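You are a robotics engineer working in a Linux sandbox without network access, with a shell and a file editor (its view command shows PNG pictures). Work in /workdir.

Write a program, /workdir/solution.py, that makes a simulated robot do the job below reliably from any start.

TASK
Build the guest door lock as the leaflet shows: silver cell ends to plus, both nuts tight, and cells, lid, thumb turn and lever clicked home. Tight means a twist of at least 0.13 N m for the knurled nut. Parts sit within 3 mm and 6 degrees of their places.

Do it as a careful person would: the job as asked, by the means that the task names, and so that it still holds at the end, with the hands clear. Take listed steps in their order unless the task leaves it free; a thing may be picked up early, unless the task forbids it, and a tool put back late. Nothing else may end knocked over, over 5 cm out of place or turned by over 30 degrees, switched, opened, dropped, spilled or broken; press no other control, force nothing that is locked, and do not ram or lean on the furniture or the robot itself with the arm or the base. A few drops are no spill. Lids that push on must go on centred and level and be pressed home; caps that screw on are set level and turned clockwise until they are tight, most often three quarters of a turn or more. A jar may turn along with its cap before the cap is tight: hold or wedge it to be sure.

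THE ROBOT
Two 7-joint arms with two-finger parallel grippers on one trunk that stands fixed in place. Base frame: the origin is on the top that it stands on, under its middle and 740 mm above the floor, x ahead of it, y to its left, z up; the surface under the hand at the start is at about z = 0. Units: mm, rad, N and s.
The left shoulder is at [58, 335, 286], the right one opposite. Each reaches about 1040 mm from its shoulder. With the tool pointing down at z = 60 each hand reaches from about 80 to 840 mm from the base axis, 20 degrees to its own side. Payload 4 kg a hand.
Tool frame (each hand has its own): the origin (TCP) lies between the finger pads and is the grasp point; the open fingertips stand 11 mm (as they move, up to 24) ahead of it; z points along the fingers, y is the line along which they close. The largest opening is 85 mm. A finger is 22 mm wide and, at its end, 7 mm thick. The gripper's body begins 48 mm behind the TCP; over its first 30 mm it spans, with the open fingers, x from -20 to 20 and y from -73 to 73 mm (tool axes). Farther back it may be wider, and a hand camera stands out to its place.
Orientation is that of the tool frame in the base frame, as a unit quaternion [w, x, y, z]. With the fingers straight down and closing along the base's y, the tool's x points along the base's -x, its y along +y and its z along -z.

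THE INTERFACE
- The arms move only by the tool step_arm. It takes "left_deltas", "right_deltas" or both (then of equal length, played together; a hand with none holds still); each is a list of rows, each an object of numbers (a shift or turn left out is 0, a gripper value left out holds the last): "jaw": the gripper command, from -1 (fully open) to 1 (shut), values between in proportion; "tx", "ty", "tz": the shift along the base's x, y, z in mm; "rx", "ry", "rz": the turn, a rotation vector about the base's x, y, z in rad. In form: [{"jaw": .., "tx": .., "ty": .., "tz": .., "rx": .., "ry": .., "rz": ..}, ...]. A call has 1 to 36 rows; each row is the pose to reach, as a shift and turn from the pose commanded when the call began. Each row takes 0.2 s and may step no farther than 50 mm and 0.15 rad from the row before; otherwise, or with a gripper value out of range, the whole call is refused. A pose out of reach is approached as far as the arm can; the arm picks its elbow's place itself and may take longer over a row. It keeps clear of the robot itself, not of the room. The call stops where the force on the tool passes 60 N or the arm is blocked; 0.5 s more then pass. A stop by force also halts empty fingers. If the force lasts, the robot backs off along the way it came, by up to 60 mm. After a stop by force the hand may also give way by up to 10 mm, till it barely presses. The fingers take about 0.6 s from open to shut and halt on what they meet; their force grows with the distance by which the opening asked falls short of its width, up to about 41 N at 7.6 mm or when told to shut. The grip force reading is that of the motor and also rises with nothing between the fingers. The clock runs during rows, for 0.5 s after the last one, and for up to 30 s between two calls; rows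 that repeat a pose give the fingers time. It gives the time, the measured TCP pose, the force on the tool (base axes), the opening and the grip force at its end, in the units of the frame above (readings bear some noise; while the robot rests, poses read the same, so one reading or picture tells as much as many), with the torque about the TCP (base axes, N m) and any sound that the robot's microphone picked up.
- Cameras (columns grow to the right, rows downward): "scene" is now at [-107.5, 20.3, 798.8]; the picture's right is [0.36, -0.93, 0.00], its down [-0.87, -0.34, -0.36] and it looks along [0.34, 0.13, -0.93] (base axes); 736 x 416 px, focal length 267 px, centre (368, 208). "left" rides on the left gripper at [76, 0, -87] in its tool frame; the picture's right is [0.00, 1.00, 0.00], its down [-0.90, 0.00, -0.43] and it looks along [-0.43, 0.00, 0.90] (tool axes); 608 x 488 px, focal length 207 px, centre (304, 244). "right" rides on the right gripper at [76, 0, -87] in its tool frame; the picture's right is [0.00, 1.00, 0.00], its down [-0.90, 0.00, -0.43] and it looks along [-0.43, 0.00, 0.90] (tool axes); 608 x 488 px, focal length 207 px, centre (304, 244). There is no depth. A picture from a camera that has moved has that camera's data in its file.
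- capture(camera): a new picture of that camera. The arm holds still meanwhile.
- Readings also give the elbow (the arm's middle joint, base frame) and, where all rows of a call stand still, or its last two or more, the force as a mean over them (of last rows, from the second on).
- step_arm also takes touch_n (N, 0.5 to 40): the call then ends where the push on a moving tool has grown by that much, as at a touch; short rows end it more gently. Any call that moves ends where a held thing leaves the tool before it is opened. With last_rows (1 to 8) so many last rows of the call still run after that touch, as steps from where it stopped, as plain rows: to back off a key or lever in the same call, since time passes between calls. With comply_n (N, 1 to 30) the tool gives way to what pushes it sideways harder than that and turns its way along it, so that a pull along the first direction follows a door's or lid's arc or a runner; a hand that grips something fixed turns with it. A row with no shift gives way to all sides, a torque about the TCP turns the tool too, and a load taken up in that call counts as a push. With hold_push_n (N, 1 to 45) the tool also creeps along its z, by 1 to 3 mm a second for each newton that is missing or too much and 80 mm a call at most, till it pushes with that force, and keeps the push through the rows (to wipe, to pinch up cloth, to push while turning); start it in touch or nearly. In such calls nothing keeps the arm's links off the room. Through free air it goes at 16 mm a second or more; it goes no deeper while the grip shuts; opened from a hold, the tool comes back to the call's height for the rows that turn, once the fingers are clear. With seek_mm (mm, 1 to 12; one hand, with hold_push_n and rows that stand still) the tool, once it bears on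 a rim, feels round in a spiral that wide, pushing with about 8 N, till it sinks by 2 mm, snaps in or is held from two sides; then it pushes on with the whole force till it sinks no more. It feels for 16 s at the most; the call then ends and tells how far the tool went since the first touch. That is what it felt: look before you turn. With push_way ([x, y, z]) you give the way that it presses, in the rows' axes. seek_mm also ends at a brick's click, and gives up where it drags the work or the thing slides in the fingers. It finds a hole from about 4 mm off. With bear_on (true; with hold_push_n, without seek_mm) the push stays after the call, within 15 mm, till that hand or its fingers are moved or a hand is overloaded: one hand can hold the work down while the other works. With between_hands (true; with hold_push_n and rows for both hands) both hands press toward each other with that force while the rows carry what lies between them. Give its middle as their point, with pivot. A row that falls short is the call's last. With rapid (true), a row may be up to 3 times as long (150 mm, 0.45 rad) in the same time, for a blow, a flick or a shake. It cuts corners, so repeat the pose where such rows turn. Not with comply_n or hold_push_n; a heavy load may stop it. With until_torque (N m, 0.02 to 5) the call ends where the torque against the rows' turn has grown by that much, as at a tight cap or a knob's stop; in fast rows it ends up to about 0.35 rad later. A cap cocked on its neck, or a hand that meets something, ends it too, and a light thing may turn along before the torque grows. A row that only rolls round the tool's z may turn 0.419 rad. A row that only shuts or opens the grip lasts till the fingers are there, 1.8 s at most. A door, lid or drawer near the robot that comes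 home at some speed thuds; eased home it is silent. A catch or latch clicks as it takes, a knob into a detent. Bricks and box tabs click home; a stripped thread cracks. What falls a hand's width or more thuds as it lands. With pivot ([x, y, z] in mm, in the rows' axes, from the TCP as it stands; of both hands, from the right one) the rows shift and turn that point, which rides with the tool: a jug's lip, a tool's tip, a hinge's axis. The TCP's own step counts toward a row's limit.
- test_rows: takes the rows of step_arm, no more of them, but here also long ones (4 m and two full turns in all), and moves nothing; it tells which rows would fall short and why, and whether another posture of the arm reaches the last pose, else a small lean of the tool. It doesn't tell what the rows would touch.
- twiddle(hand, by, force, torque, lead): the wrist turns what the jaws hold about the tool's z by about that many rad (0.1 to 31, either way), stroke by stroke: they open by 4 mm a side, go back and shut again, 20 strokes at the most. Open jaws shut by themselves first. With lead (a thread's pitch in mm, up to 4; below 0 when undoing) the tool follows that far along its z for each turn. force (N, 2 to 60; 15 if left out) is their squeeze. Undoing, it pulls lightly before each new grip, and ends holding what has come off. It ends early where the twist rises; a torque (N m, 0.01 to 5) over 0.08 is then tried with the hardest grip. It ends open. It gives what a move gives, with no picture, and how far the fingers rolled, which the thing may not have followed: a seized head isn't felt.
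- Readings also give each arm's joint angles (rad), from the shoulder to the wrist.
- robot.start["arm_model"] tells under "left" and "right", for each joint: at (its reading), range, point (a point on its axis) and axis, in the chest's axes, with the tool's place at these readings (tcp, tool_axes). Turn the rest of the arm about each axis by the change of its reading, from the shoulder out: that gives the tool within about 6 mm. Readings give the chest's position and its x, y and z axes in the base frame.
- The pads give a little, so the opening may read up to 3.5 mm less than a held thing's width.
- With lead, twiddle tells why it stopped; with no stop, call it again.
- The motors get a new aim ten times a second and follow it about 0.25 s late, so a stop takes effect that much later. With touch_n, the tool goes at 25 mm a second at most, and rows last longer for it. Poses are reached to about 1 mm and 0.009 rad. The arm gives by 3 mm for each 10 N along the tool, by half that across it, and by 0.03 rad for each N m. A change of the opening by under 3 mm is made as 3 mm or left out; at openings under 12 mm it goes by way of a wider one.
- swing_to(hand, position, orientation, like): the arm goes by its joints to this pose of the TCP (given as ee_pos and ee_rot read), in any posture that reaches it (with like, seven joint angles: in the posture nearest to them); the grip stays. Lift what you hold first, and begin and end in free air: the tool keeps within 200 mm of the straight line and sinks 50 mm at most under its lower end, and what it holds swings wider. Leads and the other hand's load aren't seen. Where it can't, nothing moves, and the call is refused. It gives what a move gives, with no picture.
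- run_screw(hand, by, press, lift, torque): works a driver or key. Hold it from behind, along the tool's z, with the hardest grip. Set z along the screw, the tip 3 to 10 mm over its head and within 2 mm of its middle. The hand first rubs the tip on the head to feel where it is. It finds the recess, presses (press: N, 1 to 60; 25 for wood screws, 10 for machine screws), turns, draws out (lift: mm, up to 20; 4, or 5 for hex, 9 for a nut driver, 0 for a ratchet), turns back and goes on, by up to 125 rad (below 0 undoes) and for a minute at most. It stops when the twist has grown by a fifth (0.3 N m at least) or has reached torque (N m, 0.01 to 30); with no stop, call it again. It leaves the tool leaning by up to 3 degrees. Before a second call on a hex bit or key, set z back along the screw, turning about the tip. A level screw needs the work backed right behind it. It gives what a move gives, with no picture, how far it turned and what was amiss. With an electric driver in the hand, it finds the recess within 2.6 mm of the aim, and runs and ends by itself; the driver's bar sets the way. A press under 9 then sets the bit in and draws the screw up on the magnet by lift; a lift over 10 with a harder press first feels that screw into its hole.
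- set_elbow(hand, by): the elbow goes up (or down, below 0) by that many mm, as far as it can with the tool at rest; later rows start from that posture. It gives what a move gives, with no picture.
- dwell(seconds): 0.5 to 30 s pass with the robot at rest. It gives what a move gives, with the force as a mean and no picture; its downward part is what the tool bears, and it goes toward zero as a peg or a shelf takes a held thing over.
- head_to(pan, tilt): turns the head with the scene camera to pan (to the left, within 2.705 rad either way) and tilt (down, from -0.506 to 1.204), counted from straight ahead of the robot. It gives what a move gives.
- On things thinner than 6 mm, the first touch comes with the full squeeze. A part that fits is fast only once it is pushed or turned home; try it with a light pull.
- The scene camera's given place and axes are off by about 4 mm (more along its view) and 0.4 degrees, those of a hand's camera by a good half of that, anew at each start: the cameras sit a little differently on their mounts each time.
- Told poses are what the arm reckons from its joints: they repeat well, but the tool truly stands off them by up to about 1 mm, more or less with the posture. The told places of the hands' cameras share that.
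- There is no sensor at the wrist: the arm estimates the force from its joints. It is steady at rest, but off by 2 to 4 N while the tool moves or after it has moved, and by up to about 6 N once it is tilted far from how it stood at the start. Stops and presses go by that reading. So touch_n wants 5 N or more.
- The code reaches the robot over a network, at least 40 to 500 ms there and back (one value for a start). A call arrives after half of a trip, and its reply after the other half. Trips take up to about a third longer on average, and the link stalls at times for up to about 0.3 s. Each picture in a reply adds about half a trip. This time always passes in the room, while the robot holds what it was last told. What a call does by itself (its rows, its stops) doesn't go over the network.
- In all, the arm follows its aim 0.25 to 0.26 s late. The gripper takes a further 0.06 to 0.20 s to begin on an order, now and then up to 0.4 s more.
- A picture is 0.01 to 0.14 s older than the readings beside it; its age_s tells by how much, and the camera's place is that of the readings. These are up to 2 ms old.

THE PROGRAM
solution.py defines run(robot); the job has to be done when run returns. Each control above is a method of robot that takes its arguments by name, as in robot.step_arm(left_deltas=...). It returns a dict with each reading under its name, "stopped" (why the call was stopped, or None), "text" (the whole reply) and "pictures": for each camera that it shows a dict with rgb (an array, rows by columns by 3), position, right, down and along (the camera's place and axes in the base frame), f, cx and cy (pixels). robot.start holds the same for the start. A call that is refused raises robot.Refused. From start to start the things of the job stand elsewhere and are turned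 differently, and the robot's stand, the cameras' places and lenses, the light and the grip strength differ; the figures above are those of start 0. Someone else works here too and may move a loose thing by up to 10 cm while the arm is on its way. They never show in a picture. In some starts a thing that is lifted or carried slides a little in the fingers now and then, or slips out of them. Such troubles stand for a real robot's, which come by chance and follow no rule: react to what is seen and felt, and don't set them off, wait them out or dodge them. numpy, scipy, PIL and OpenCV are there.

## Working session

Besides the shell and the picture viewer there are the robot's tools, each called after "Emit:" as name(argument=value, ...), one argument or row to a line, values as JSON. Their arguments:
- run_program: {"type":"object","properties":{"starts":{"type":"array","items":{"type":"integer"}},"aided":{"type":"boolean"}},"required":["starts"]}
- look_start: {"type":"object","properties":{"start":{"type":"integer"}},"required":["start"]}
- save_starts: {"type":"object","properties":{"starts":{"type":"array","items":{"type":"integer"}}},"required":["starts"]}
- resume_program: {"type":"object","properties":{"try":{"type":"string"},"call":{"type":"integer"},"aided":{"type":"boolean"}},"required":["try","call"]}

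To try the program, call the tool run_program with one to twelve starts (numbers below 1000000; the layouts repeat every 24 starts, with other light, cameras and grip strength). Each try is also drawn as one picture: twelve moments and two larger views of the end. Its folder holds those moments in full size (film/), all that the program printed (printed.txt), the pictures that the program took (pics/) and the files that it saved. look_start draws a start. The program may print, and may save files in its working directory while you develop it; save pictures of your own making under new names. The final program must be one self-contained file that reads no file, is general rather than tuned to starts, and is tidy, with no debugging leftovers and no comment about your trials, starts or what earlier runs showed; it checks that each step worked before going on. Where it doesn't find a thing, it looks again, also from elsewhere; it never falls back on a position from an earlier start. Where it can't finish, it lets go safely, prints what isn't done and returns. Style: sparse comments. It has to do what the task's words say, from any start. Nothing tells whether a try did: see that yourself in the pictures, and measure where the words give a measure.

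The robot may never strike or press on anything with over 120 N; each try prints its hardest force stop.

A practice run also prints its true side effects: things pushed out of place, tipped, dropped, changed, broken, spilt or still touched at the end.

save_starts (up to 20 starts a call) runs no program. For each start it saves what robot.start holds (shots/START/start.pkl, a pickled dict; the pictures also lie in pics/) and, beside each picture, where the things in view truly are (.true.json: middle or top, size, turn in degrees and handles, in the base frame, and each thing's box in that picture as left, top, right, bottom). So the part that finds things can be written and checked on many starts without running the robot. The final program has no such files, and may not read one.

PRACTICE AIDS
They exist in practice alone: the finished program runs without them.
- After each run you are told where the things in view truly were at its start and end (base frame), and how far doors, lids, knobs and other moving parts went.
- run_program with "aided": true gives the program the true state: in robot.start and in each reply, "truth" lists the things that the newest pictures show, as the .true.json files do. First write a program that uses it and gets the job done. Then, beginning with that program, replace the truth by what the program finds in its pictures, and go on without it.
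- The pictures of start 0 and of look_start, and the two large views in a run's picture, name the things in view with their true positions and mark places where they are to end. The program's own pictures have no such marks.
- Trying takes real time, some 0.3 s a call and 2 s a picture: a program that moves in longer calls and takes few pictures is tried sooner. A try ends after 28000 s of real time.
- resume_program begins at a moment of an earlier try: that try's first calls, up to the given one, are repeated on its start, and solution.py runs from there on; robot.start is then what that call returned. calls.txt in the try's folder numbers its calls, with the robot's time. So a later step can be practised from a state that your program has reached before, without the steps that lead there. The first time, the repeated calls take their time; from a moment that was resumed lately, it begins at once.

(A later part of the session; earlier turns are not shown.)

```bash
cd /workdir; cat src/d_view.py src/e_find.py
```

```text
# ---------------------------------------------------------------- pictures

MOUNT = shift(75.8, 0, -86.8) @ turn(y=-np.arcsin(0.43)) @ turn(z=pi / 2)


class View:
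    def __init__(self, picture, bench, arm=None):
        self.bench, self.arm = bench, arm
        self.f, self.centre = picture['f'], np.array([picture['cx'], picture['cy']]) - 0.5
        self.rgb = cv2.GaussianBlur(picture['rgb'][..., :3].astype(np.float32), (0, 0), 0.6)
        self.size = np.array(self.rgb.shape[1::-1])
        self.told = np.eye(4)
        self.told[:3] = np.array([picture[k] for k in ('right', 'down', 'along', 'position')]).T
        hands = {a: a.hand for a in bench.arms}
        self.hand = hands.get(arm)
        self.robot = [bench.body, *hands.values(), *[link for a in bench.arms for link in a.links]]

    @property
    def pose(self):
        return self.hand.pose @ self.arm.camera.pose if self.arm else self.told

    def project(self, points):
        local = apply(inv(self.pose), points)
        depth = np.maximum(local[..., 2:], 1e-3)
        return self.centre + self.f * local[..., :2] / depth, depth[..., 0]

    def rays(self, pixels):
        rays = np.c_[(pixels - self.centre) / self.f, np.ones(len(pixels))] @ self.pose[:3, :3].T
        return rays / norm(rays, axis=1)[:, None]

    def inside(self, pixels, border=3):
        return ((pixels > border) & (pixels < self.size - 1 - border)).all(-1)

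    def cast(self, pixels, things):
        """What the things should show at these pixels: range, stuff and a number for the face."""
        eye, rays = self.pose[:3, 3], self.rays(pixels)
        best = np.where(rays[:, 2] < 0, eye[2] / np.maximum(-rays[:, 2], 1e-6), 1e6)
        stuff, label = np.zeros(len(rays), int), np.full(len(rays), -1)
        for n, thing in enumerate(things):
            met, far, shown, face = thing.cast(eye, rays, best)
            best[met], stuff[met], label[met] = far, shown, n * 1000 + shown * 4 + face
        return best, stuff, label

    def across(self, points, ways):
        """Pixels of edge points, the edges' normals in the picture, and pixels per mm along the edge."""
        pixels = self.project(points)[0]
        along = (self.project(points + 0.1 * ways)[0] - pixels) * 10
        length = norm(along, axis=1) + 1e-9
        return pixels, np.c_[-along[:, 1], along[:, 0]] / length[:, None], length


def sample(image, pixels):
    pixels = pixels.astype(np.float32)
    return cv2.remap(image, pixels[..., 0], pixels[..., 1], cv2.INTER_LINEAR, borderMode=cv2.BORDER_REPLICATE)


class Outline:
    """The edges of a thing that a view should show."""

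    def __init__(self, thing, view, others):
        self.thing, self.view = thing, view
        eye = view.pose[:3, 3]
        points, ways, solid, edge = thing.shape.edges(apply(inv(thing.pose), eye))
        world = apply(thing.pose, points)
        pixels, normal, length = view.across(world, ways @ thing.pose[:3, :3].T)
        keep = np.flatnonzero(view.inside(pixels) & (length > 0.15))
        pixels, normal = pixels[keep], normal[keep]
        things = [thing] + [t for t in others + view.robot if t is not thing]
        probes = pixels + np.array([0, -0.3, 0.3, -2, 2])[:, None, None] * normal
        far, stuff, label = (a.reshape(5, -1) for a in view.cast(probes.reshape(-1, 2), things))
        reach = norm(world[keep] - eye, axis=1)
        seen = (far[0] > reach - 0.5) & ((label[1] != label[2]) | (np.abs(far[1] - far[2]) > 3))
        seen &= ((label[3:] // 1000 <= 0) | (far[3:] > reach - 3)).all(0)
        lone = (label[1] == label[3]) & (label[2] == label[4])
        weight = np.array([s.trust for s in thing.shape.solids], float)[solid[keep]]
        weight *= np.where(lone, 1, 0.15) * np.where(stuff[1] == stuff[2], 0.4, 1)
        weight *= np.where(world[keep, 2] < 0.7, 0.3, 1) * np.minimum(1, length[keep] * thing.shape.spacing / 1.5)
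        keep = keep[seen]
        self.points, self.ways, self.solid, self.edge = points[keep], ways[keep], solid[keep], edge[keep]
        self.weight, self.sides = weight[seen], stuff[1:3, seen]

    def profile(self, reach):
        """The points, the edge strength every half pixel to either side of them, and their pixels per mm."""
        view, pose = self.view, self.thing.pose
        world = apply(pose, self.points)
        pixels, normal, _ = view.across(world, self.ways @ pose[:3, :3].T)
        steps = np.arange(-reach - 1, reach + 1.01, 0.5)
        colours = sample(view.rgb, pixels[:, None] + steps[:, None] * normal[:, None])
        slope = colours[:, 2:] - colours[:, :-2]
        for lag in SIGNS:
            slope = slope + 0.5 * np.roll(slope, lag, 0) * (np.roll(self.edge, lag) == self.edge)[:, None, None]
        camera = view.pose
        depth = (world - camera[:3, 3]) @ camera[:3, 2]
        gain = np.c_[normal * view.f, -((pixels - view.centre) * normal).sum(1)] / depth[:, None]
        return world, norm(slope, axis=2) / 2.25, gain @ camera[:3, :3].T

    def measure(self, reach):
        """The points, how far off the best edge within reach is and how clear, and their pixels per mm."""
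        world, strength, gain = self.profile(reach)
        left, mid, right = strength[:, :-2], strength[:, 1:-1], strength[:, 2:]
        steps = np.arange(-reach, reach + 0.01, 0.5)
        merit = (mid >= left) * (mid > right) * mid / (mid + 25) / (1 + (steps / reach) ** 2 * 2)
        rows, best = np.arange(len(mid)), merit.argmax(1)
        left, mid, right = left[rows, best], mid[rows, best], right[rows, best]
        offset = steps[best] + 0.25 * np.clip((right - left) / (2 * mid - left - right + 1e-6), -1, 1)
        return world, offset, (merit[rows, best] > 0) * mid ** 2 / (mid ** 2 + 100), gain


def jacobian(frame, points, gain):
    """Pixel offsets per twist of the points in that frame."""
    axes = frame[:3, :3]
    return np.c_[gain @ axes, np.cross(points - frame[:3, 3], gain) @ axes]


def robust(offset, reach):
    return 1 / (1 + (offset / (0.5 * reach - 0.25)) ** 2) ** 2


# A freedom in a fit: the mover's pose may twist in the frame, by about sigma along and about each axis.
Play = namedtuple('Play', 'mover frame sigma')


def play(mover, frame, along, about):
    return Play(mover, frame, np.r_[np.broadcast_to(along, 3), np.broadcast_to(about, 3)] + 1e-6)


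def fit(things, views, others, plays, reaches=(4, 3, 2, 1.5, 1.5)):
    """Moves things, hands and cameras until the things' edges lie on those in the pictures."""
    firsts = [p.mover.pose for p in plays]
    sigma = np.concatenate([p.sigma for p in plays])
    state = np.zeros(len(sigma))
    for count, reach in enumerate(reaches):
        if count % 2 == 0:
            outlines = [Outline(t, v, things + others) for v in views for t in things
                        if t.kind != 'hand' or t is v.hand]
        matrix, vector = np.diag(sigma ** -2), -state / sigma ** 2
        for outline in outlines:
            if len(outline.points) < 3:
                continue
            view = outline.view
            world, offset, clear, gain = outline.measure(reach)
            slopes = np.zeros((len(world), len(sigma)))
            for k, (mover, frame, _) in enumerate(plays):
                sign = (mover is outline.thing) - (mover is view.hand)
                if view.arm and mover is view.arm.camera:
                    sign, frame = -1, view.hand.pose @ frame
                if sign:
                    slopes[:, 6 * k:6 * k + 6] = sign * jacobian(frame, world, gain)
            weight = outline.weight * clear * robust(offset, reach) / 0.5 ** 2
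            matrix += slopes.T @ (slopes * weight[:, None])
            vector += slopes.T @ (weight * offset)
        state += np.linalg.solve(matrix, vector)
        for (mover, frame, _), first, step in zip(plays, firsts, state.reshape(-1, 6)):
            mover.pose = frame @ twist(step) @ inv(frame) @ first
    return state.reshape(-1, 6)


def sweep(thing, views, others, frame, spans, count=13):
    """Tries the thing on a grid of twists in the frame and leaves it where its edges fit best."""
    axes = [np.linspace(-s, s, count) if s else [0.0] for s in spans]
    grid = np.array(list(itertools.product(*axes)))
    score = np.zeros(len(grid))
    for view in views:
        outline = Outline(thing, view, others)
        if len(outline.points) < 3:
            continue
        world, strength, gain = outline.profile(24)
        merit = uniform_filter1d(strength ** 2 / (strength ** 2 + 150), 3, axis=1)
        rows = np.arange(0, len(world), len(world) // 400 + 1)
        at = np.rint(2 * grid @ jacobian(frame, world, gain)[rows].T).astype(int) + merit.shape[1] // 2
        score += merit[rows, np.clip(at, 0, merit.shape[1] - 1)] @ outline.weight[rows]
    score *= 1 - 0.03 * ((grid / np.maximum(spans, 1e-9)) ** 2).sum(1)
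    thing.pose = frame @ twist(grid[score.argmax()]) @ inv(frame) @ thing.pose


def edge_support(thing, views, others):
    """The share of the thing's edges that the views show where they should be."""
    found = expected = 0.0
    for view in views:
        outline = Outline(thing, view, others)
        if len(outline.points) >= 3:
            _, offset, clear, _ = outline.measure(2)
            found += outline.weight @ (clear * robust(offset, 3))
            expected += outline.weight.sum()
    return found / (expected + 3)


def refit(thing, views, others, frame, along, about, spans, pitches=(0,)):
    """Fits a thing near its pose; or farther off, if the views clearly favour that. Returns the support."""
    first, found = thing.pose, []
    for pitch in (None, *pitches):
        thing.pose = frame @ turn(y=pitch or 0) @ inv(frame) @ first
        if pitch is not None:
            sweep(thing, views, others, frame, spans, 11)
        fit([thing], views, others, [play(thing, frame, along, np.maximum(about, [0, 0.03 * (pitch is not None), 0]))])
        support = edge_support(thing, views, others)
        found.append((support if pitch is None else (support - 0.08) / 1.25, support, thing.pose))
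        if found[0][1] > 0.6:
            break
    thing.dbg = [round(float(f[1]), 2) for f in (found[0], max(found[1:] or found, key=lambda f: f[1]))]  # dbg
    _, support, thing.pose = max(found, key=lambda entry: entry[0])
    return support

# ---------------------------------------------------------------- colours

# A small network that tells the stuffs apart, in light and in shade. A row is one unit: eleven
# weights for the cues and a bias, in hundredths, then its votes for the stuffs, in tenths.
NET = np.array('''
    4   19 -142   10   72 -406    1  -52  -28   11 -364   43   42   90  -25  -76  -65   69  -31   99    1  -65   -3
  -31  471 -798  110  132 -999   13   43   63   73  358    5 -101    5   40  -28   -5   -3   16   50   40  -32    8
   45  125  -75   37   56   17  -56  -19   98   35  -52   -8  -99   86   96   12  -42  -28   33   -7  -50    7    9
 -105  -21 -304   42   77 -999  -27   84  106 -130 -238    3   21    2  -89  -34  -13  -16   68  -85  -32  112   46
  -18   42  -50   37  -26  104   10    2  118  -18 -173    6    7  -49  -58   53  -27   38    4   99    3  -16  -58
   55 -118  237  -45  -85  396    7  -23  -22  527 -999  -11   19   35  -18  -25   32   14   18   42 -120  -14   14
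   49   -7  187   50    2  -41   -1  -55   -3   26  123   44   85  -99  -14   53   40  -11  -17  -85  -38  -21   75
  -48 -158 -469  -15 -152 -580    8   -7   27  -15 -460  -30  -30  -36   64   -2   -1   39    7   33  -99  -55   84
   48  324 -571   55  182 -224   47   -6  -86  103   83  -40   99    0   -4   50    5   12   -1  -62  -83   26   -6
   -6 -169   -4   29 -101 -125  -28   35   34   26  858   31   71   -5   18  -25   16   41  -25    3   17  -99  -16
   16  -16   57   -3   66  277   -3  -12   25  176 -328   19   86   -7   -8   64   -4  -88  -63  -99   69   -5   54
  -49 -191 -282  -57 -115 -506    7  -71   21  180  168   25  -18  -53    9   23  -48   23   11  -16   99   39  -78
   -9  -62   82  -36  -31 -116  -89 -114  -34  -15  116   51   21    4  -53   13  -13  -45  -57   24   13    6   99
   14  -61   -7   74  215  357  -11   34  -35  133  329  -42  -35  -31  -21  -28   -5   -1   -1   75   99   -3  -83
  -45   -5  511   41 -149  443   -9   -8   71 -170  312   62   21    7  -99   25   68   29  -46   58  -40    8  -43
   29   19  201   33    5  139  -12   65  -56   67   63    9  -99  -50  -51   92   38  -79  -34   22   45   26   85
    0    0    0    0    0    0    0    0    0    0    0  100   22  -19   43  -21  -15   -5  -18   20   15   -1  -21
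'''.split(), np.float32).reshape(-1, 12 + len(STUFFS))


def tint(rgb, table):
    """Brightness, redness and greenness against the table."""
    red, green, blue = np.moveaxis(np.log((rgb / table + 0.12) / 1.12), -1, 0)
    return np.stack([(red + green + blue) / 3, red - blue, green - (red + blue) / 2], -1)


def table_colour(colours):
    """The commonest pale colour."""
    colours = colours[::len(colours) // 1500 + 1] + 1
    tints = tint(colours, np.median(colours, 0)) / [0.15, 0.03, 0.02]
    near = cdist(tints, tints) < 1
    return np.median(colours[near[(near.sum(1) * colours[:, 2] ** 2).argmax()]], 0)


def likeness(tints):
    """How much each pixel looks like each stuff, from 0 to 1. The room around the bench counts as white."""
    near, wide = (cv2.GaussianBlur(tints, (0, 0), sigma) for sigma in (1.5, 5))
    rough = cv2.morphologyEx(tints[..., 0], cv2.MORPH_GRADIENT, np.ones((3, 3)))
    cues = np.dstack([tints, near, rough, cv2.GaussianBlur(rough, (0, 0), 2), (tints - wide)[..., 0], wide[..., 1:]])
    votes = np.maximum(cues.reshape(-1, 11) @ NET[:, :11].T + NET[:, 11], 0) @ NET[:, 12:] / 1000
    odds = np.exp(votes - votes.max(1, keepdims=True))
    return 2 - 2 / (1 + odds / odds.sum(1, keepdims=True))


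class Canvas:
    """What each second pixel of a view looks like, and what the known things would show there."""

    def __init__(self, view, things):
        self.view, self.eye, self.size = view, view.pose[:3, 3], view.size // 2
        pixels = np.indices(self.size[::-1]).reshape(2, -1).T[:, ::-1] * 2 + 0.5
        self.rays = view.rays(pixels).astype(np.float32)
        far, stuff, label = view.cast(pixels, view.robot + things)
        self.far, self.stuff = np.float32(far), np.uint8(stuff)
        colours = cv2.resize(view.rgb, tuple(self.size), interpolation=cv2.INTER_AREA)
        off = np.abs(self.eye + self.rays * self.far[:, None] - view.bench.middle)
        bare = (self.stuff == 0) & (self.far < 3 * self.eye[2]) & (off[:, :2] < WORK_AREA).all(1)
        table = table_colour(colours.reshape(-1, 3)[bare | (bare.sum() < 100)])
        self.looks = np.float16(likeness(tint(colours, table)))
        self.on_robot = (label >= 0) & (label < 1000 * len(view.robot))
        self.paint()

    def paint(self, *things):
        for thing in things:
            met, far, stuff, _ = thing.cast(self.eye, self.rays, self.far)
            self.far[met], self.stuff[met] = far, stuff
        edges = cv2.morphologyEx(self.stuff.reshape(self.size[::-1]), cv2.MORPH_GRADIENT, np.ones((5, 5)))
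        self.explained = np.maximum(self.looks[np.arange(len(self.stuff)), self.stuff], np.float32(self.on_robot))
        self.explained = np.maximum(self.explained, (edges.ravel() > 0) * self.looks[:, STUFFS.index('steel')])

    def spill(self, at, shape):
        """How far these pixels show unexplained stuff of that shape, or the room."""
        alike = self.looks[at[:, None], [*{*shape.stuff[shape.bulky], STUFFS.index('white')}]].sum(1)
        return (1 - self.explained[at]) * np.minimum(1, alike + 0.2)

    def gains(self, thing):
        """The pixels that would show the thing, and how much better that would explain each."""
        met, _, stuff, _ = thing.cast(self.eye, self.rays, self.far)
        return met, self.looks[met, stuff] - self.explained[met]

    def lacks(self, thing):
        """Whether there is plainly bare table where a known thing should be."""
        met = thing.cast(self.eye, self.rays, self.far + 0.1)[0]
        return len(met) > 40 and norm(thing.middle - self.eye) < 350 and self.looks[met, 0].mean() > 0.85

    def around(self, at):
        mask = np.zeros(self.size[::-1], np.uint8)
        mask.flat[at] = 1
        return np.flatnonzero(cv2.dilate(mask, np.ones((9, 9))) > cv2.dilate(mask, np.ones((5, 5))))

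    def locate(self, points):
        """The points in view, their pixels, and weights by how near they are."""
        pixels, depth = self.view.project(points)
        seen = np.flatnonzero(self.view.inside(pixels) & (depth > 10))
        at = (pixels[seen] / 2).astype(int) @ [1, self.size[0]]
        reach = norm(points[seen] - self.eye, axis=1)
        free = reach < self.far[at] + 4
        return seen[free], at[free], (300 / reach[free]) ** 2


def colour_match(thing, canvases):
    gains = np.concatenate([canvas.gains(thing)[1] for canvas in canvases])
    return gains.sum() / (len(gains) + 10)


def strangeness(thing, canvases):
    """How far the thing seems to be a piece of something larger."""
    rings = np.concatenate([c.spill(c.around(c.gains(thing)[0]), thing.shape) for c in canvases])
    return rings.sum() / (len(rings) + 1)


def lettering(lid, views):
    """How well the words on the lid read along its x."""
    words = cv2.putText(np.zeros((90, 330), np.float32), '4 x AA', (10, 75), cv2.FONT_HERSHEY_SIMPLEX, 2.5, 1, 11)
    words = cv2.copyMakeBorder(words[np.ix_(words.any(1), np.arange(*np.flatnonzero(words.any(0))[[0, -1]]))], 8, 8, 8, 8, 0)
    words = cv2.GaussianBlur(cv2.resize(words, LETTERS, interpolation=cv2.INTER_AREA), (0, 0), 1)
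    x, y = np.meshgrid(np.arange(-22, 22, 0.5), np.arange(10, -10, -0.5))
    face = apply(lid.pose, np.dstack([x, y, np.full(x.shape, PRINTED['lid'])]))
    patches = [sample(view.rgb, view.project(face)[0]).mean(2) for view in views]
    return sum(max(0, cv2.matchTemplate(patch, words, cv2.TM_CCOEFF_NORMED).max()) ** 4 for patch in patches)


def has_print(thing, views):
    """Whether pale print stands out where the thing's upper side bears it."""
    x, y = np.meshgrid(np.arange(-24, 24, 0.5), np.arange(-10, 10, 0.5))
    face = apply(thing.pose, np.dstack([x, y, np.full(x.shape, PRINTED[thing.kind])]))
    patches = [np.log(sample(view.rgb, view.project(face)[0]).mean(2) + 10) for view in views]
    peaks = [cv2.morphologyEx(patch, cv2.MORPH_TOPHAT, np.ones((13, 13))) for patch in patches]
    return np.median(np.percentile(peaks, 95, (1, 2))) > 0.14


def red_tab(holder, canvases):
    """Above 0 if there is red where the holder's tab should show, below 0 if there is none."""
    red, seen = STUFFS.index('red'), []
    for canvas in canvases:
        met, _, stuff, _ = holder.cast(canvas.eye, canvas.rays, canvas.far)
        seen += list(canvas.looks[met[stuff == red], red] - 0.25)
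    return sum(seen) / (len(seen) + 5)


def stencils(thing, cell):
    """Seen from above: where the thing shows each of its main stuffs, and a ring around it."""
    half = int(thing.shape.radius / cell) + 5
    x, y = (np.indices((2 * half + 1,) * 2) - half) * cell
    rays = np.c_[x.ravel() / 1e5, y.ravel() / 1e5, -np.ones(x.size)]
    met, _, stuff, _ = thing.cast(1e5 * UP, rays / norm(rays, axis=1)[:, None], np.full(x.size, np.inf))
    shown = np.full(x.shape, -1)
    shown.flat[met] = stuff
    counts = np.bincount(stuff)
    masks = {s: np.float32(shown == s) / len(met) for s in np.argsort(-counts)[:2] if counts[s] > len(met) / 10}
    ring = np.float32(maximum_filter(shown >= 0, 9) & ~maximum_filter(shown >= 0, 5))
    return masks, 0.7 * ring / ring.sum()


def likely_poses(kind, up, canvases, ground, count):
    """Scores and poses, lying on a grid of ground points, at which a thing best explains the colours."""
    thing, cell = Thing(kind, lying(kind, up)), ground[1, 0, 0] - ground[0, 0, 0]
    masks, ring = stencils(thing, cell)
    points = ground.reshape(-1, 3) + UP * thing.middle[2]
    gains, weights = np.zeros((len(masks) + 1, len(points))), np.full(len(points), 0.1)
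    for canvas in canvases:
        seen, at, weight = canvas.locate(points)
        gains[:-1, seen] += weight * (canvas.looks[at[:, None], list(masks)].T - canvas.explained[at])
        gains[-1, seen] += weight * canvas.spill(at, thing.shape)
        weights[seen] += weight
    layers = list(zip(np.float32(gains / weights).reshape(-1, *ground.shape[:2]), [*masks.values(), -ring]))
    yaws = np.arange(0, 2 * pi / (FOLDS.get(kind, 1) if up[2] else 1) - 0.01, min(0.26, 12 / thing.shape.radius))
    scores = []
    for yaw in yaws:
        spin = cv2.getRotationMatrix2D((len(ring) // 2,) * 2, np.degrees(yaw), 1)
        scores.append(sum(cv2.filter2D(image, -1, cv2.warpAffine(mask, spin, ring.shape), borderType=cv2.BORDER_CONSTANT)
                          for image, mask in layers))
    best, found = np.max(scores, 0), []
    for _ in range(count):
        at = np.unravel_index(best.argmax(), best.shape)
        found.append((best[at], flat(*ground[at], yaws[np.argmax([s[at] for s in scores])]) @ thing.pose))
        best[norm(ground[..., :2] - ground[at][:2], axis=2) < max(15, thing.shape.radius * 0.6)] = -1
    return found
```

```bash
cd /workdir; cat src/g_arm.py src/h_plan.py
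```

```text
# ---------------------------------------------------------------- arms

UPPER_ARM, FOREARM, WRIST_TO_TCP = 421.0, 314.5, 309.5
TRAVEL_Z = 210.0
NUT_PITCH = 0.8
SWIVELS = sorted(np.linspace(-1.2, 1.2, 13), key=abs)
MAST = np.linspace((0, 0, 0), (-110, 0, 830), 22)


class Trouble(Exception):
    """A step did not work out."""


class NoWay(Trouble):
    """The robot refused a move."""


class Lost(Trouble):
    """A part has to be looked for, near where it last was."""

    def __init__(self, part, why):
        super().__init__(why)
        self.part = part


def unstopped(stopped):
    if stopped:
        raise Trouble(stopped)


def between(a, b, part):
    step = np.r_[b[:3, 3] - a[:3, 3], rotvec(b @ inv(a))] * part
    pose = turn(*step[3:]) @ a
    pose[:3, 3] = a[:3, 3] + step[:3]
    return pose


def line(start, goals, step, angle=0.13):
    poses = []
    for goal in goals:
        length = max(norm(goal[:3, 3] - start[:3, 3]) / step, angle_between(goal, start) / angle)
        count = max(1, int(np.ceil(length)))
        poses += [between(start, goal, (k + 1) / count) for k in range(count)]
        start = goal
    return poses


def aloft(tool):
    return raised(tool, max(0.0, TRAVEL_Z - tool[2, 3]))


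def lean(tool):
    return np.arccos(np.clip(-tool[2, 2], -1, 1))


def along_links(points):
    return np.vstack([np.linspace(a, b, 10) for a, b in zip(points, points[1:])])


class Arm:
    def __init__(self, bench, side):
        self.bench, self.side = bench, side
        self.sign = 1 if side == 'left' else -1
        model = bench.robot.start['arm_model'][side]
        self.shoulder = np.array(bench.reading['chest position']) + [*model['point'][0][:2], model['point'][1][2]]
        self.limits = np.array(model['range'])
        self.signs = np.array([-self.sign, 1, self.sign, 1, self.sign, 1, self.sign])
        self.flange = np.eye(4)
        self.flange[:3, :3] = self.chain(self.joints)[1][:3, :3].T @ self.tool[:3, :3]
        self.camera = SimpleNamespace(pose=MOUNT)
        self.parked = False
        self.load = self.hold = None
        self.heard = ''

    def read(self, name):
        return np.array(self.bench.reading[f'{self.side}_{name}'], float)

    @property
    def tool(self):
        pose = shift(*self.read('ee_pos'))
        pose[:3, :3] = Rotation.from_quat(np.roll(self.read('ee_rot'), -1)).as_matrix()
        return pose

    @property
    def joints(self):
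        return self.read('joint angles')

    @property
    def opening(self):
        return float(self.read('opening'))

    @property
    def hand(self):
        return Thing('hand', self.tool, gripper(round(self.opening, 1)))

    @property
    def links(self):
        points = self.chain(self.joints)[0]
        return [Thing('link', shift(*a) @ tilted(b - a), Shape([post(0, 0, 56, (-50, norm(b - a) + 50), 'white', 0)]))
                for a, b in zip(points[:2], points[1:])]

    def chain(self, joints):
        """Shoulder, elbow, wrist and TCP at these joint angles, and the tool's pose."""
        q = joints * self.signs
        pose, points = shift(*self.shoulder), [self.shoulder]
        for k, length in enumerate((UPPER_ARM, FOREARM, WRIST_TO_TCP)):
            pose = pose @ turn(z=q[2 * k]) @ turn(y=q[2 * k + 1]) @ shift(z=length)
            points.append(pose[:3, 3])
        return np.array(points), pose @ turn(z=q[6]) @ self.flange

    def span(self, tool):
        return norm(tool[:3, 3] - WRIST_TO_TCP * tool[:3, 2] - self.shoulder)

    def reaches(self, tool):
        return 250 < self.span(tool) < 724

    def solve(self, tool, swivel):
        """Joint angles for a pose, with the elbow swung by that angle from its highest place."""
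        wrist = tool[:3, 3] - WRIST_TO_TCP * tool[:3, 2] - self.shoulder
        span, way = np.clip(norm(wrist), 200, 734), unit(wrist)
        along = (UPPER_ARM ** 2 - FOREARM ** 2 + span ** 2) / (2 * span)
        side = unit(np.cross(UP, way))
        out = np.cos(swivel) * np.cross(way, side) + np.sin(swivel) * side
        elbow = along * way + np.sqrt(UPPER_ARM ** 2 - along ** 2) * out
        frame, q = np.eye(4), []
        for k, link in enumerate((elbow, wrist - elbow, tool[:3, 2])):
            x, y, z = unit(link) @ frame[:3, :3]
            roll, bend = np.arctan2(y, x), np.arccos(np.clip(z, -1, 1))
            if k == 0 and abs(bend) < 0.02:
                roll = np.arctan2(way[1], way[0])
            if k != 1 and np.cos(roll - (np.arctan2(way[1], way[0]) if k == 0 else 0)) < -0.3:
                roll, bend = wrap(roll + pi), -bend
            frame = frame @ turn(z=roll) @ turn(y=bend)
            q += [roll, bend]
        return np.r_[q, yaw_of(inv(frame) @ tool @ inv(self.flange))] * self.signs

    def allows(self, joints):
        """Within the joints' ranges, clear of the mast, and the elbow no farther out than shoulder or wrist."""
        slack = np.minimum(joints - self.limits[:, 0], self.limits[:, 1] - joints)
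        if (slack < [0.2, 0.1, 0.2, 0.02, 0.2, 0.08, 0.25]).any():
            return False
        points = self.chain(joints)[0]
        shoulder, elbow, wrist, _ = self.sign * points[:, 1]
        return elbow < max(shoulder, wrist) + 2 and cdist(along_links(points)[:-3], MAST).min() > 100

    def posture(self, *tools):
        """Joint angles for the first pose, with a swivel that suits all of them, and how awkward that is."""
        spans = [self.span(tool) for tool in tools]
        slack = min(min(spans) - 250, 724 - max(spans))
        if slack > 0:
            for swivel in SWIVELS:
                if all(self.allows(self.solve(tool, swivel)) for tool in tools):
                    joints = self.solve(tools[0], swivel)
                    strain = np.maximum(np.abs(joints[[2, 3, 6]]) - [0.4, 2.3, 2.2], 0) @ [1, 10, 1]
                    return joints, max(0, 1 - slack / 40) + swivel ** 2 + strain
        return None, np.inf

    def joints_for(self, *tools):
        joints = self.posture(*tools)[0]
        if joints is None:
            raise NoWay('out of reach')
        return joints

    def call(self, name, **args):
        try:
            reply = self.bench.reading = getattr(self.bench.robot, name)(**args)
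        except self.bench.robot.Refused as refusal:
            raise NoWay(str(refusal)) from None
        self.heard += reply['text']
        self.parked = False
        if self.load:
            self.load.pose = self.tool @ self.hold
            if 'left the tool' in (reply['stopped'] or '') or self.opening < 1.5:
                part, self.load = self.load, None
                raise Lost(part, 'it slipped out')
        return reply['stopped']

    def rows(self, poses, opening=None, **options):
        """Runs through the poses, one to a row. Returns why it stopped, if it did."""
        start, stopped = self.tool, None
        while poses and not stopped:
            batch, poses, rows = poses[:36], poses[36:], []
            for pose in batch:
                step = np.r_[pose[:3, 3] - start[:3, 3], rotvec(pose @ inv(start))]
                rows.append(dict(zip(('tx', 'ty', 'tz', 'rx', 'ry', 'rz'), map(float, step))))
                if opening is not None:
                    rows[-1]['jaw'] = float(np.clip(1 - opening / 42.5, -1, 1))
            stopped = self.call('step_arm', **{self.side + '_deltas': rows}, **options)
            start = batch[-1]
        return stopped

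    def move(self, *goals, step=40.0, rest=0, opening=None, **options):
        return self.rows(line(self.tool, goals, step) + [goals[-1]] * rest, opening, **options)

    def set_jaws(self, opening):
        return self.rows([self.tool] * 3, opening)

    def reach(self, goal, step):
        """Moves to a pose and takes out what it falls short by."""
        for _ in range(3):
            unstopped(self.move(goal, step=step))
            if norm((self.tool - goal)[:3, 3] * [1, 1, 0.25]) < 0.4:
                break
        if norm((self.tool - goal)[:3, 3]) > 3:
            raise NoWay('the arm falls short')

    def lower(self, tool, force):
        """Goes straight down until it pushes with that force. Tells how far over the pose it ends."""
        self.move(raised(self.tool, min(0, tool[2, 3] - self.tool[2, 3]) - force - 4), step=3, touch_n=force)
        return self.tool[2, 3] - tool[2, 3]

    def seek(self):
        self.rows([self.tool] * 5, hold_push_n=10, seek_mm=4, push_way=[0, 0, -1])

    def screw(self, angle, torque):
        """Turns what lies between the jaws, a few strokes at a time. Tells why it ended, and how far it turned."""
        way, turned = float(np.sign(angle)), 0.0
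        for _ in range(int(abs(angle) / 4)):
            stopped = self.call('twiddle', hand=self.side, by=5.2 * way, force=20, torque=torque, lead=NUT_PITCH * way) or ''
            turned += abs(self.bench.reading.get('fingers rolled') or 0)
            trace('    joints', self.joints, self.read('elbow'), turned)  # dbg
            if turned > abs(angle) or any(words in stopped for words in ('torque asked for', 'nothing', 'off')):
                break
            self.call('set_elbow', hand=self.side, by=200)
            trace('    joints', self.joints, self.read('elbow'))  # dbg
        return stopped, turned

    @property
    def clicked(self):
        return 'snap' in self.heard or 'click' in self.heard

    def click(self, tool):
        """Presses down until something clicks home."""
        for force in (30, 38):
            height = self.lower(tool, force)
            trace('  click', force, round(height, 1), [l for l in self.heard.split('\n') if 'heard' in l])  # dbg
            if self.clicked:
                return height < 3
        return False

    def let_go(self, opening):
        self.load = None
        self.set_jaws(max(opening, self.opening))
        unstopped(self.move(raised(self.tool, 25), step=6))

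    def swing(self, tool, joints, splits=2):
        quaternion = np.roll(Rotation.from_matrix(tool[:3, :3]).as_quat(), 1)
        try:
            unstopped(self.call('swing_to', hand=self.side, position=tool[:3, 3].tolist(),
                                orientation=quaternion.tolist(), like=joints.tolist()))
        except NoWay:
            if not splits:
                raise
            halfway = (self.joints + joints) / 2
            self.swing(aloft(self.chain(halfway)[1]), halfway, 0)
            self.swing(tool, joints, splits - 1)

    def roll(self, angle):
        """Turns the last joint alone; in rows, the elbow would swing out."""
        self.swing(self.tool @ turn(z=angle * self.signs[6]), self.joints + angle * np.eye(7)[6], 0)

    def rise(self):
        if self.tool[2, 3] < TRAVEL_Z - 5:
            unstopped(self.move(aloft(self.tool)))

    def park(self):
        """Goes up high over its own base, where the other arm passes under it."""
        if not self.parked:
            self.rise()
            joints = np.array([-0.2 * self.sign, 0.08, 0, 0.85, 0, 1.55, 0]) * self.signs
            joints[6] = np.clip(self.joints[6], -1.6, 1.6)
            self.swing(self.chain(joints)[1], joints)
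            self.parked = True

    def look(self):
        return View(self.bench.robot.capture(camera=self.side)['pictures'][self.side], self.bench, self)

# ---------------------------------------------------------------- grips

# A way to hold a part: the tool's pose in the part's frame.
Grip = namedtuple('Grip', 'tool width cost')
# A grip at one place, for one arm. The part's pose there is the like-looking one that the grip is meant for.
Way = namedtuple('Way', 'cost arm grip part tool opening joints')


def pinch(x, y, z, width, depth, cost=0.0, frame=np.eye(4)):
    """Grips that close along the frame's y on a point, with the fingertips about depth past it."""
    return [Grip(shift(x, y, z) @ frame @ turn(y=pitch) @ DOWN @ turn(z=flip)
                 @ shift(slide, 0, depth - less - tip_reach(width)), width, cost + 0.6 * less + 0.04 * slide ** 2)
            for pitch in radians(range(-180, 180, 15)) for flip in (0, pi)
            for less in np.linspace(0, min(depth - 1.5, 5), 3) for slide in (0, -4, 4, -7, 7)]


def by_corners(z, width):
    """Grips with the corners of the fingertips, for a pin that lies flat."""
    return [Grip(shift(1.3 - width / 2, 0, z) @ turn(y=pi / 4) @ DOWN @ shift(x=-11) @ turn(z=flip)
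                 @ shift(z=-tip_reach(width)), width, 1) for flip in (0, pi)]


ACROSS, FLATWISE = turn(z=pi / 2), turn(x=pi / 2)
GRIPS = {
    'cassette': pinch(0, 0, 9, 40, 3.8),
    'board': pinch(0, 0, 8.5, 17.8, 4, frame=ACROSS) + pinch(0, 0, 9.5, 19.6, 3, 0.7)
    + pinch(0, 0, 0.7, 44, 6, 6, ACROSS) + pinch(0, 0, 0.7, 42, 6, 6),
    'spindle': pinch(0, 0, 60, 8, 10) + by_corners(58, 8) + pinch(0, 0, 35, 8, 2.4, 4),
    'tailpiece': pinch(0, 0, 47, 6, 9) + by_corners(46, 6) + pinch(0, 0, 28, 6, 1.6, 4),
    'holder': [g for x in (0, -18, 18, -35, 35) for g in pinch(2.5 + x, 0, 8.5, 44, 3.5, abs(x) / 15)]
    + [g for x in (-30, 35) for g in pinch(x, 0, 5.7, 11.4, 2, 2, FLATWISE)],
    'cell': [g for x in (0, -10, 10) for g in pinch(x, 0, 7, 14, 3, abs(x) / 10)]
    + pinch(0, 0, 7, 50, 4.5, 2, ACROSS) + [g for s in SIGNS for g in pinch(0, 0, 7, 51.5, 4.5, 5, turn(z=s * 1.3))],
    'cover': [g for x in (0, -25, 25, -50, 50, -68, 68, -82, 82) for g in pinch(x, 0, 15, 56, 9, (x / 25) ** 2)]
    + [g for x in (-45, 45) for g in pinch(x, 0, 13, 26, 2, 2, FLATWISE)],
    'nut': pinch(0, 0, 7, 17.6, 4.5),
    'lid': [g for x in (0, -20, 20, -40, 40) for g in pinch(x, 0, 15, 56, 9, abs(x) / 15)]
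    + [g for x in (-40, 40) for g in pinch(x, 0, 13, 26, 2, 2, FLATWISE)],
    'thumb turn': pinch(0, 0, 14, 12.2, 6) + pinch(0, 0, 14, 34, 6, 2, ACROSS),
    'lever': [g for y in (28, 42, 80) for g in pinch(0, y, 38.7, 19.6, 7, (y - 28) / 12, ACROSS)]
    + [g for y in (45, 75, 90) for g in pinch(0, y, 38.5, 12.5, 7, y / 60, FLATWISE)]
    + pinch(0, 0, 13, 25.6, 8, 3),
}


def tilt_cost(tool):
    return 7 * lean(tool) ** 2


class Station:
    """A pose at which a part is to be taken or left."""

    def __init__(self, bench, part, pose, spares, most_lean=0.9, either_way=True):
        self.bench, self.part, self.spares = bench, part, spares
        self.poses = pose @ np.array(alike(part.kind) if either_way else [np.eye(4)])
        self.most_lean = most_lean
        self.found, self.crowded = {}, {}

    def upright(self, grip):
        """The part's poses for which the tool points well down and closes about level."""
        tools = self.poses @ grip.tool
        good = (-tools[:, 2, 2] > np.cos(self.most_lean)) & (np.abs(tools[:, 2, 1]) < 0.25)
        return [(k, self.poses[k], tools[k]) for k in np.flatnonzero(good)]

    def least(self, grip):
        return min((tilt_cost(tool) for *_, tool in self.upright(grip)), default=np.inf)

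    def ways(self, arm, grip):
        key = arm.side, id(grip)
        if key not in self.found:
            self.found[key] = []
            for k, pose, tool in self.upright(grip):
                joints, cost = arm.posture(aloft(tool), tool)
                if joints is None or self.bench.shunned(arm, tool):
                    continue
                if (k, id(grip)) not in self.crowded:
                    self.crowded[k, id(grip)] = self.room(tool, grip)
                crowding, opening = self.crowded[k, id(grip)]
                if crowding < np.inf:
                    self.found[key].append(Way(cost + crowding + tilt_cost(tool), arm, grip, pose, tool, opening, joints))
        return self.found[key]

    def room(self, tool, grip):
        """The opening for which the fingers have most room, after its cost."""
        crowding = lambda opening: self.bench.crowding(tool, opening, self.part)
        shut, openings = crowding(grip.width), [min(85.0, grip.width + spare) for spare in self.spares]
        if shut == np.inf or self.part.shape.distance(apply(grip.tool, gripper(openings[-1]).skin)).min() < 0:
            return np.inf, None
        return min((max(shut, crowding(opening)) + n, opening) for n, opening in enumerate(openings))


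def best_ways(arms, grips, *stations, count=1, limit=np.inf):
    """The cheapest ways through all the stations with one grip, as (cost, ways)."""
    found = []
    bounds = [(grip.cost + sum(s.least(grip) for s in stations), grip) for grip in grips]
    for bound, grip in sorted(bounds, key=lambda pair: pair[0]):
        if bound >= (found[count - 1][0] if len(found) >= count else limit):
            break
        for arm in arms:
            if all(station.ways(arm, grip) for station in stations):
                for ways in itertools.product(*[station.ways(arm, grip) for station in stations]):
                    rolls = np.abs(np.diff([arm.joints[6]] + [way.joints[6] for way in ways]))
                    cost = grip.cost + 0.7 * arm.parked + sum(way.cost for way in ways) + 0.15 * rolls.sum()
                    if cost < limit:
                        found.append((cost, ways))
        found = sorted(found, key=lambda pair: pair[0])[:count]
    return found


def plan_handover(arms, grips, source, target):
    """Ways to take a part with one arm and leave it with the other, and its pose in the air between."""
    best = np.inf, None
    for giver, taker in (arms, arms[::-1]):
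        takes, leaves = best_ways([giver], grips, source, count=30), best_ways([taker], grips, target, count=10)
        pairs = [(a + b, first, second) for a, (first,) in takes for b, (second,) in leaves]
        for cost, first, second in sorted(pairs, key=lambda pair: pair[0]):
            if cost >= best[0]:
                break
            hands = [Thing('hand', w.grip.tool, gripper(min(85.0, w.grip.width + 24))) for w in (first, second)]
            if hands[0].gap(hands[1].skin, 30) < 28:
                continue
            down = unit((first.grip.tool + second.grip.tool)[:3, 2] - 0.01 * first.grip.tool[:3, 0])
            level = turn(*Rotation.align_vectors([-UP], [down])[0].as_rotvec())
            for yaw in np.linspace(-pi, pi, 24, False):
                air = flat(400, 0, 250, yaw) @ level @ shift(*-(first.grip.tool + second.grip.tool)[:3, 3] / 2)
                postures = [w.arm.posture(air @ w.grip.tool) for w in (first, second)]
                total = cost + sum(p[1] for p in postures)
                if total < np.inf:
                    links = [along_links(w.arm.chain(p[0])[0])[:-4] for w, p in zip((first, second), postures)]
                    total += 2 + 2 * giver.sign * (air @ first.grip.tool)[1, 2]
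                    if total < best[0] and cdist(*links).min() > 150:
                        best = total, (first, air, second)
    return best


def releases(part, grip):
    """Poses over the origin in which to let go of a part, as (cost, that pose, the one that it falls into)."""
    hand = apply(grip.tool, gripper(min(85.0, round(grip.width) + 8.0)).skin)
    poses = np.array([[turn(y=pitch + off) @ DOWN @ inv(grip.tool) for off in (0, -0.27, 0.27)]
                      for pitch in radians(range(-75, 76, 15))])
    for held, ups in zip(poses[:, 0], tipped(part.kind, poses[..., 2, :3])):
        if (ups @ ups[0]).min() > 0.8:
            points = apply(held, part.shape.skin)
            drop = max(0.5, 2.5 + points[:, 2].min() - apply(held, hand)[:, 2].min())
            held = shift(*-points.mean(0)[:2], drop - points[:, 2].min()) @ held
            rest = settled(part.kind, held, ups[0])
            yield 0.3 * drop + 3 * angle_between(held, rest) + 10 * lean(rest @ DOWN), held, rest


def lay_downs(bench, part, takes, limit=np.inf):
    """Ways to leave a part on a free spot after one of these (cost, arm, grip), as (cost, way, how it then lies)."""
    groups, found, spots = {}, [], bench.free_spots(part)
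    for before, arm, grip in takes:
        for cost, held, rest in releases(part, grip):
            entry = before + cost + tilt_cost(held @ grip.tool), before + cost, arm, grip, held, rest
            groups.setdefault((arm, round(rest[2, 2])), []).append(entry)
    entries = [entry for group in groups.values() for entry in sorted(group, key=lambda entry: entry[0])[:4]]
    for bound, cost, arm, grip, held, rest in sorted(entries, key=lambda entry: entry[0]):
        for (x, y), yaw in itertools.product(spots, np.arange(8) * pi / 4) if bound < limit else []:
            place = flat(x, y, 0, yaw)
            if arm.reaches(place @ held @ grip.tool) and bench.has_room(part, place @ rest):
                for way in Station(bench, part, place @ held, (8,), 1.35, either_way=False).ways(arm, grip):
                    found.append((cost + way.cost, way, place @ rest))
                    limit = min(limit, cost + way.cost + 6)
    return sorted(found, key=lambda entry: entry[0])


def plan_detour(bench, grips, source, target, limit):
    """Ways to lay a part down elsewhere, or another way up, so that it is easier to fit from there."""
    part, arms, takes = source.part, bench.arms, {}
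    turned = lambda grip: tuple(grip.tool[:3, :3].round(1).flat)
    for key, group in itertools.groupby(sorted(grips, key=turned), turned):
        group = list(group)
        for arm in arms:
            takes.update({(arm, id(way.grip)): (cost, way) for cost, (way,) in best_ways([arm], group, source, limit=limit)})
    best = limit, None
    for cost, way, rest in lay_downs(bench, part, [(cost, way.arm, way.grip) for cost, way in takes.values()], limit)[:40]:
        if cost < best[0] and (norm((rest - part.pose)[:2, 3]) > 40 or angle_between(rest, part.pose) > 0.3):
            onward = best_ways(arms, grips, Station(bench, part, rest, (14,)), target, limit=min(12, best[0] - cost))
            # Short of a straight way on, a place that both arms reach is best.
            farthest = max(norm(rest[:2, 3] - arm.shoulder[:2]) for arm in arms)
            cost += onward[0][0] if onward else 8 + farthest / 100 + 4 * (abs(rest[2, 2] - part.pose[2, 2]) < 0.2)
            best = min(best, (cost, (takes[way.arm, id(way.grip)][1], rest, way)), key=lambda pair: pair[0])
    return best
```

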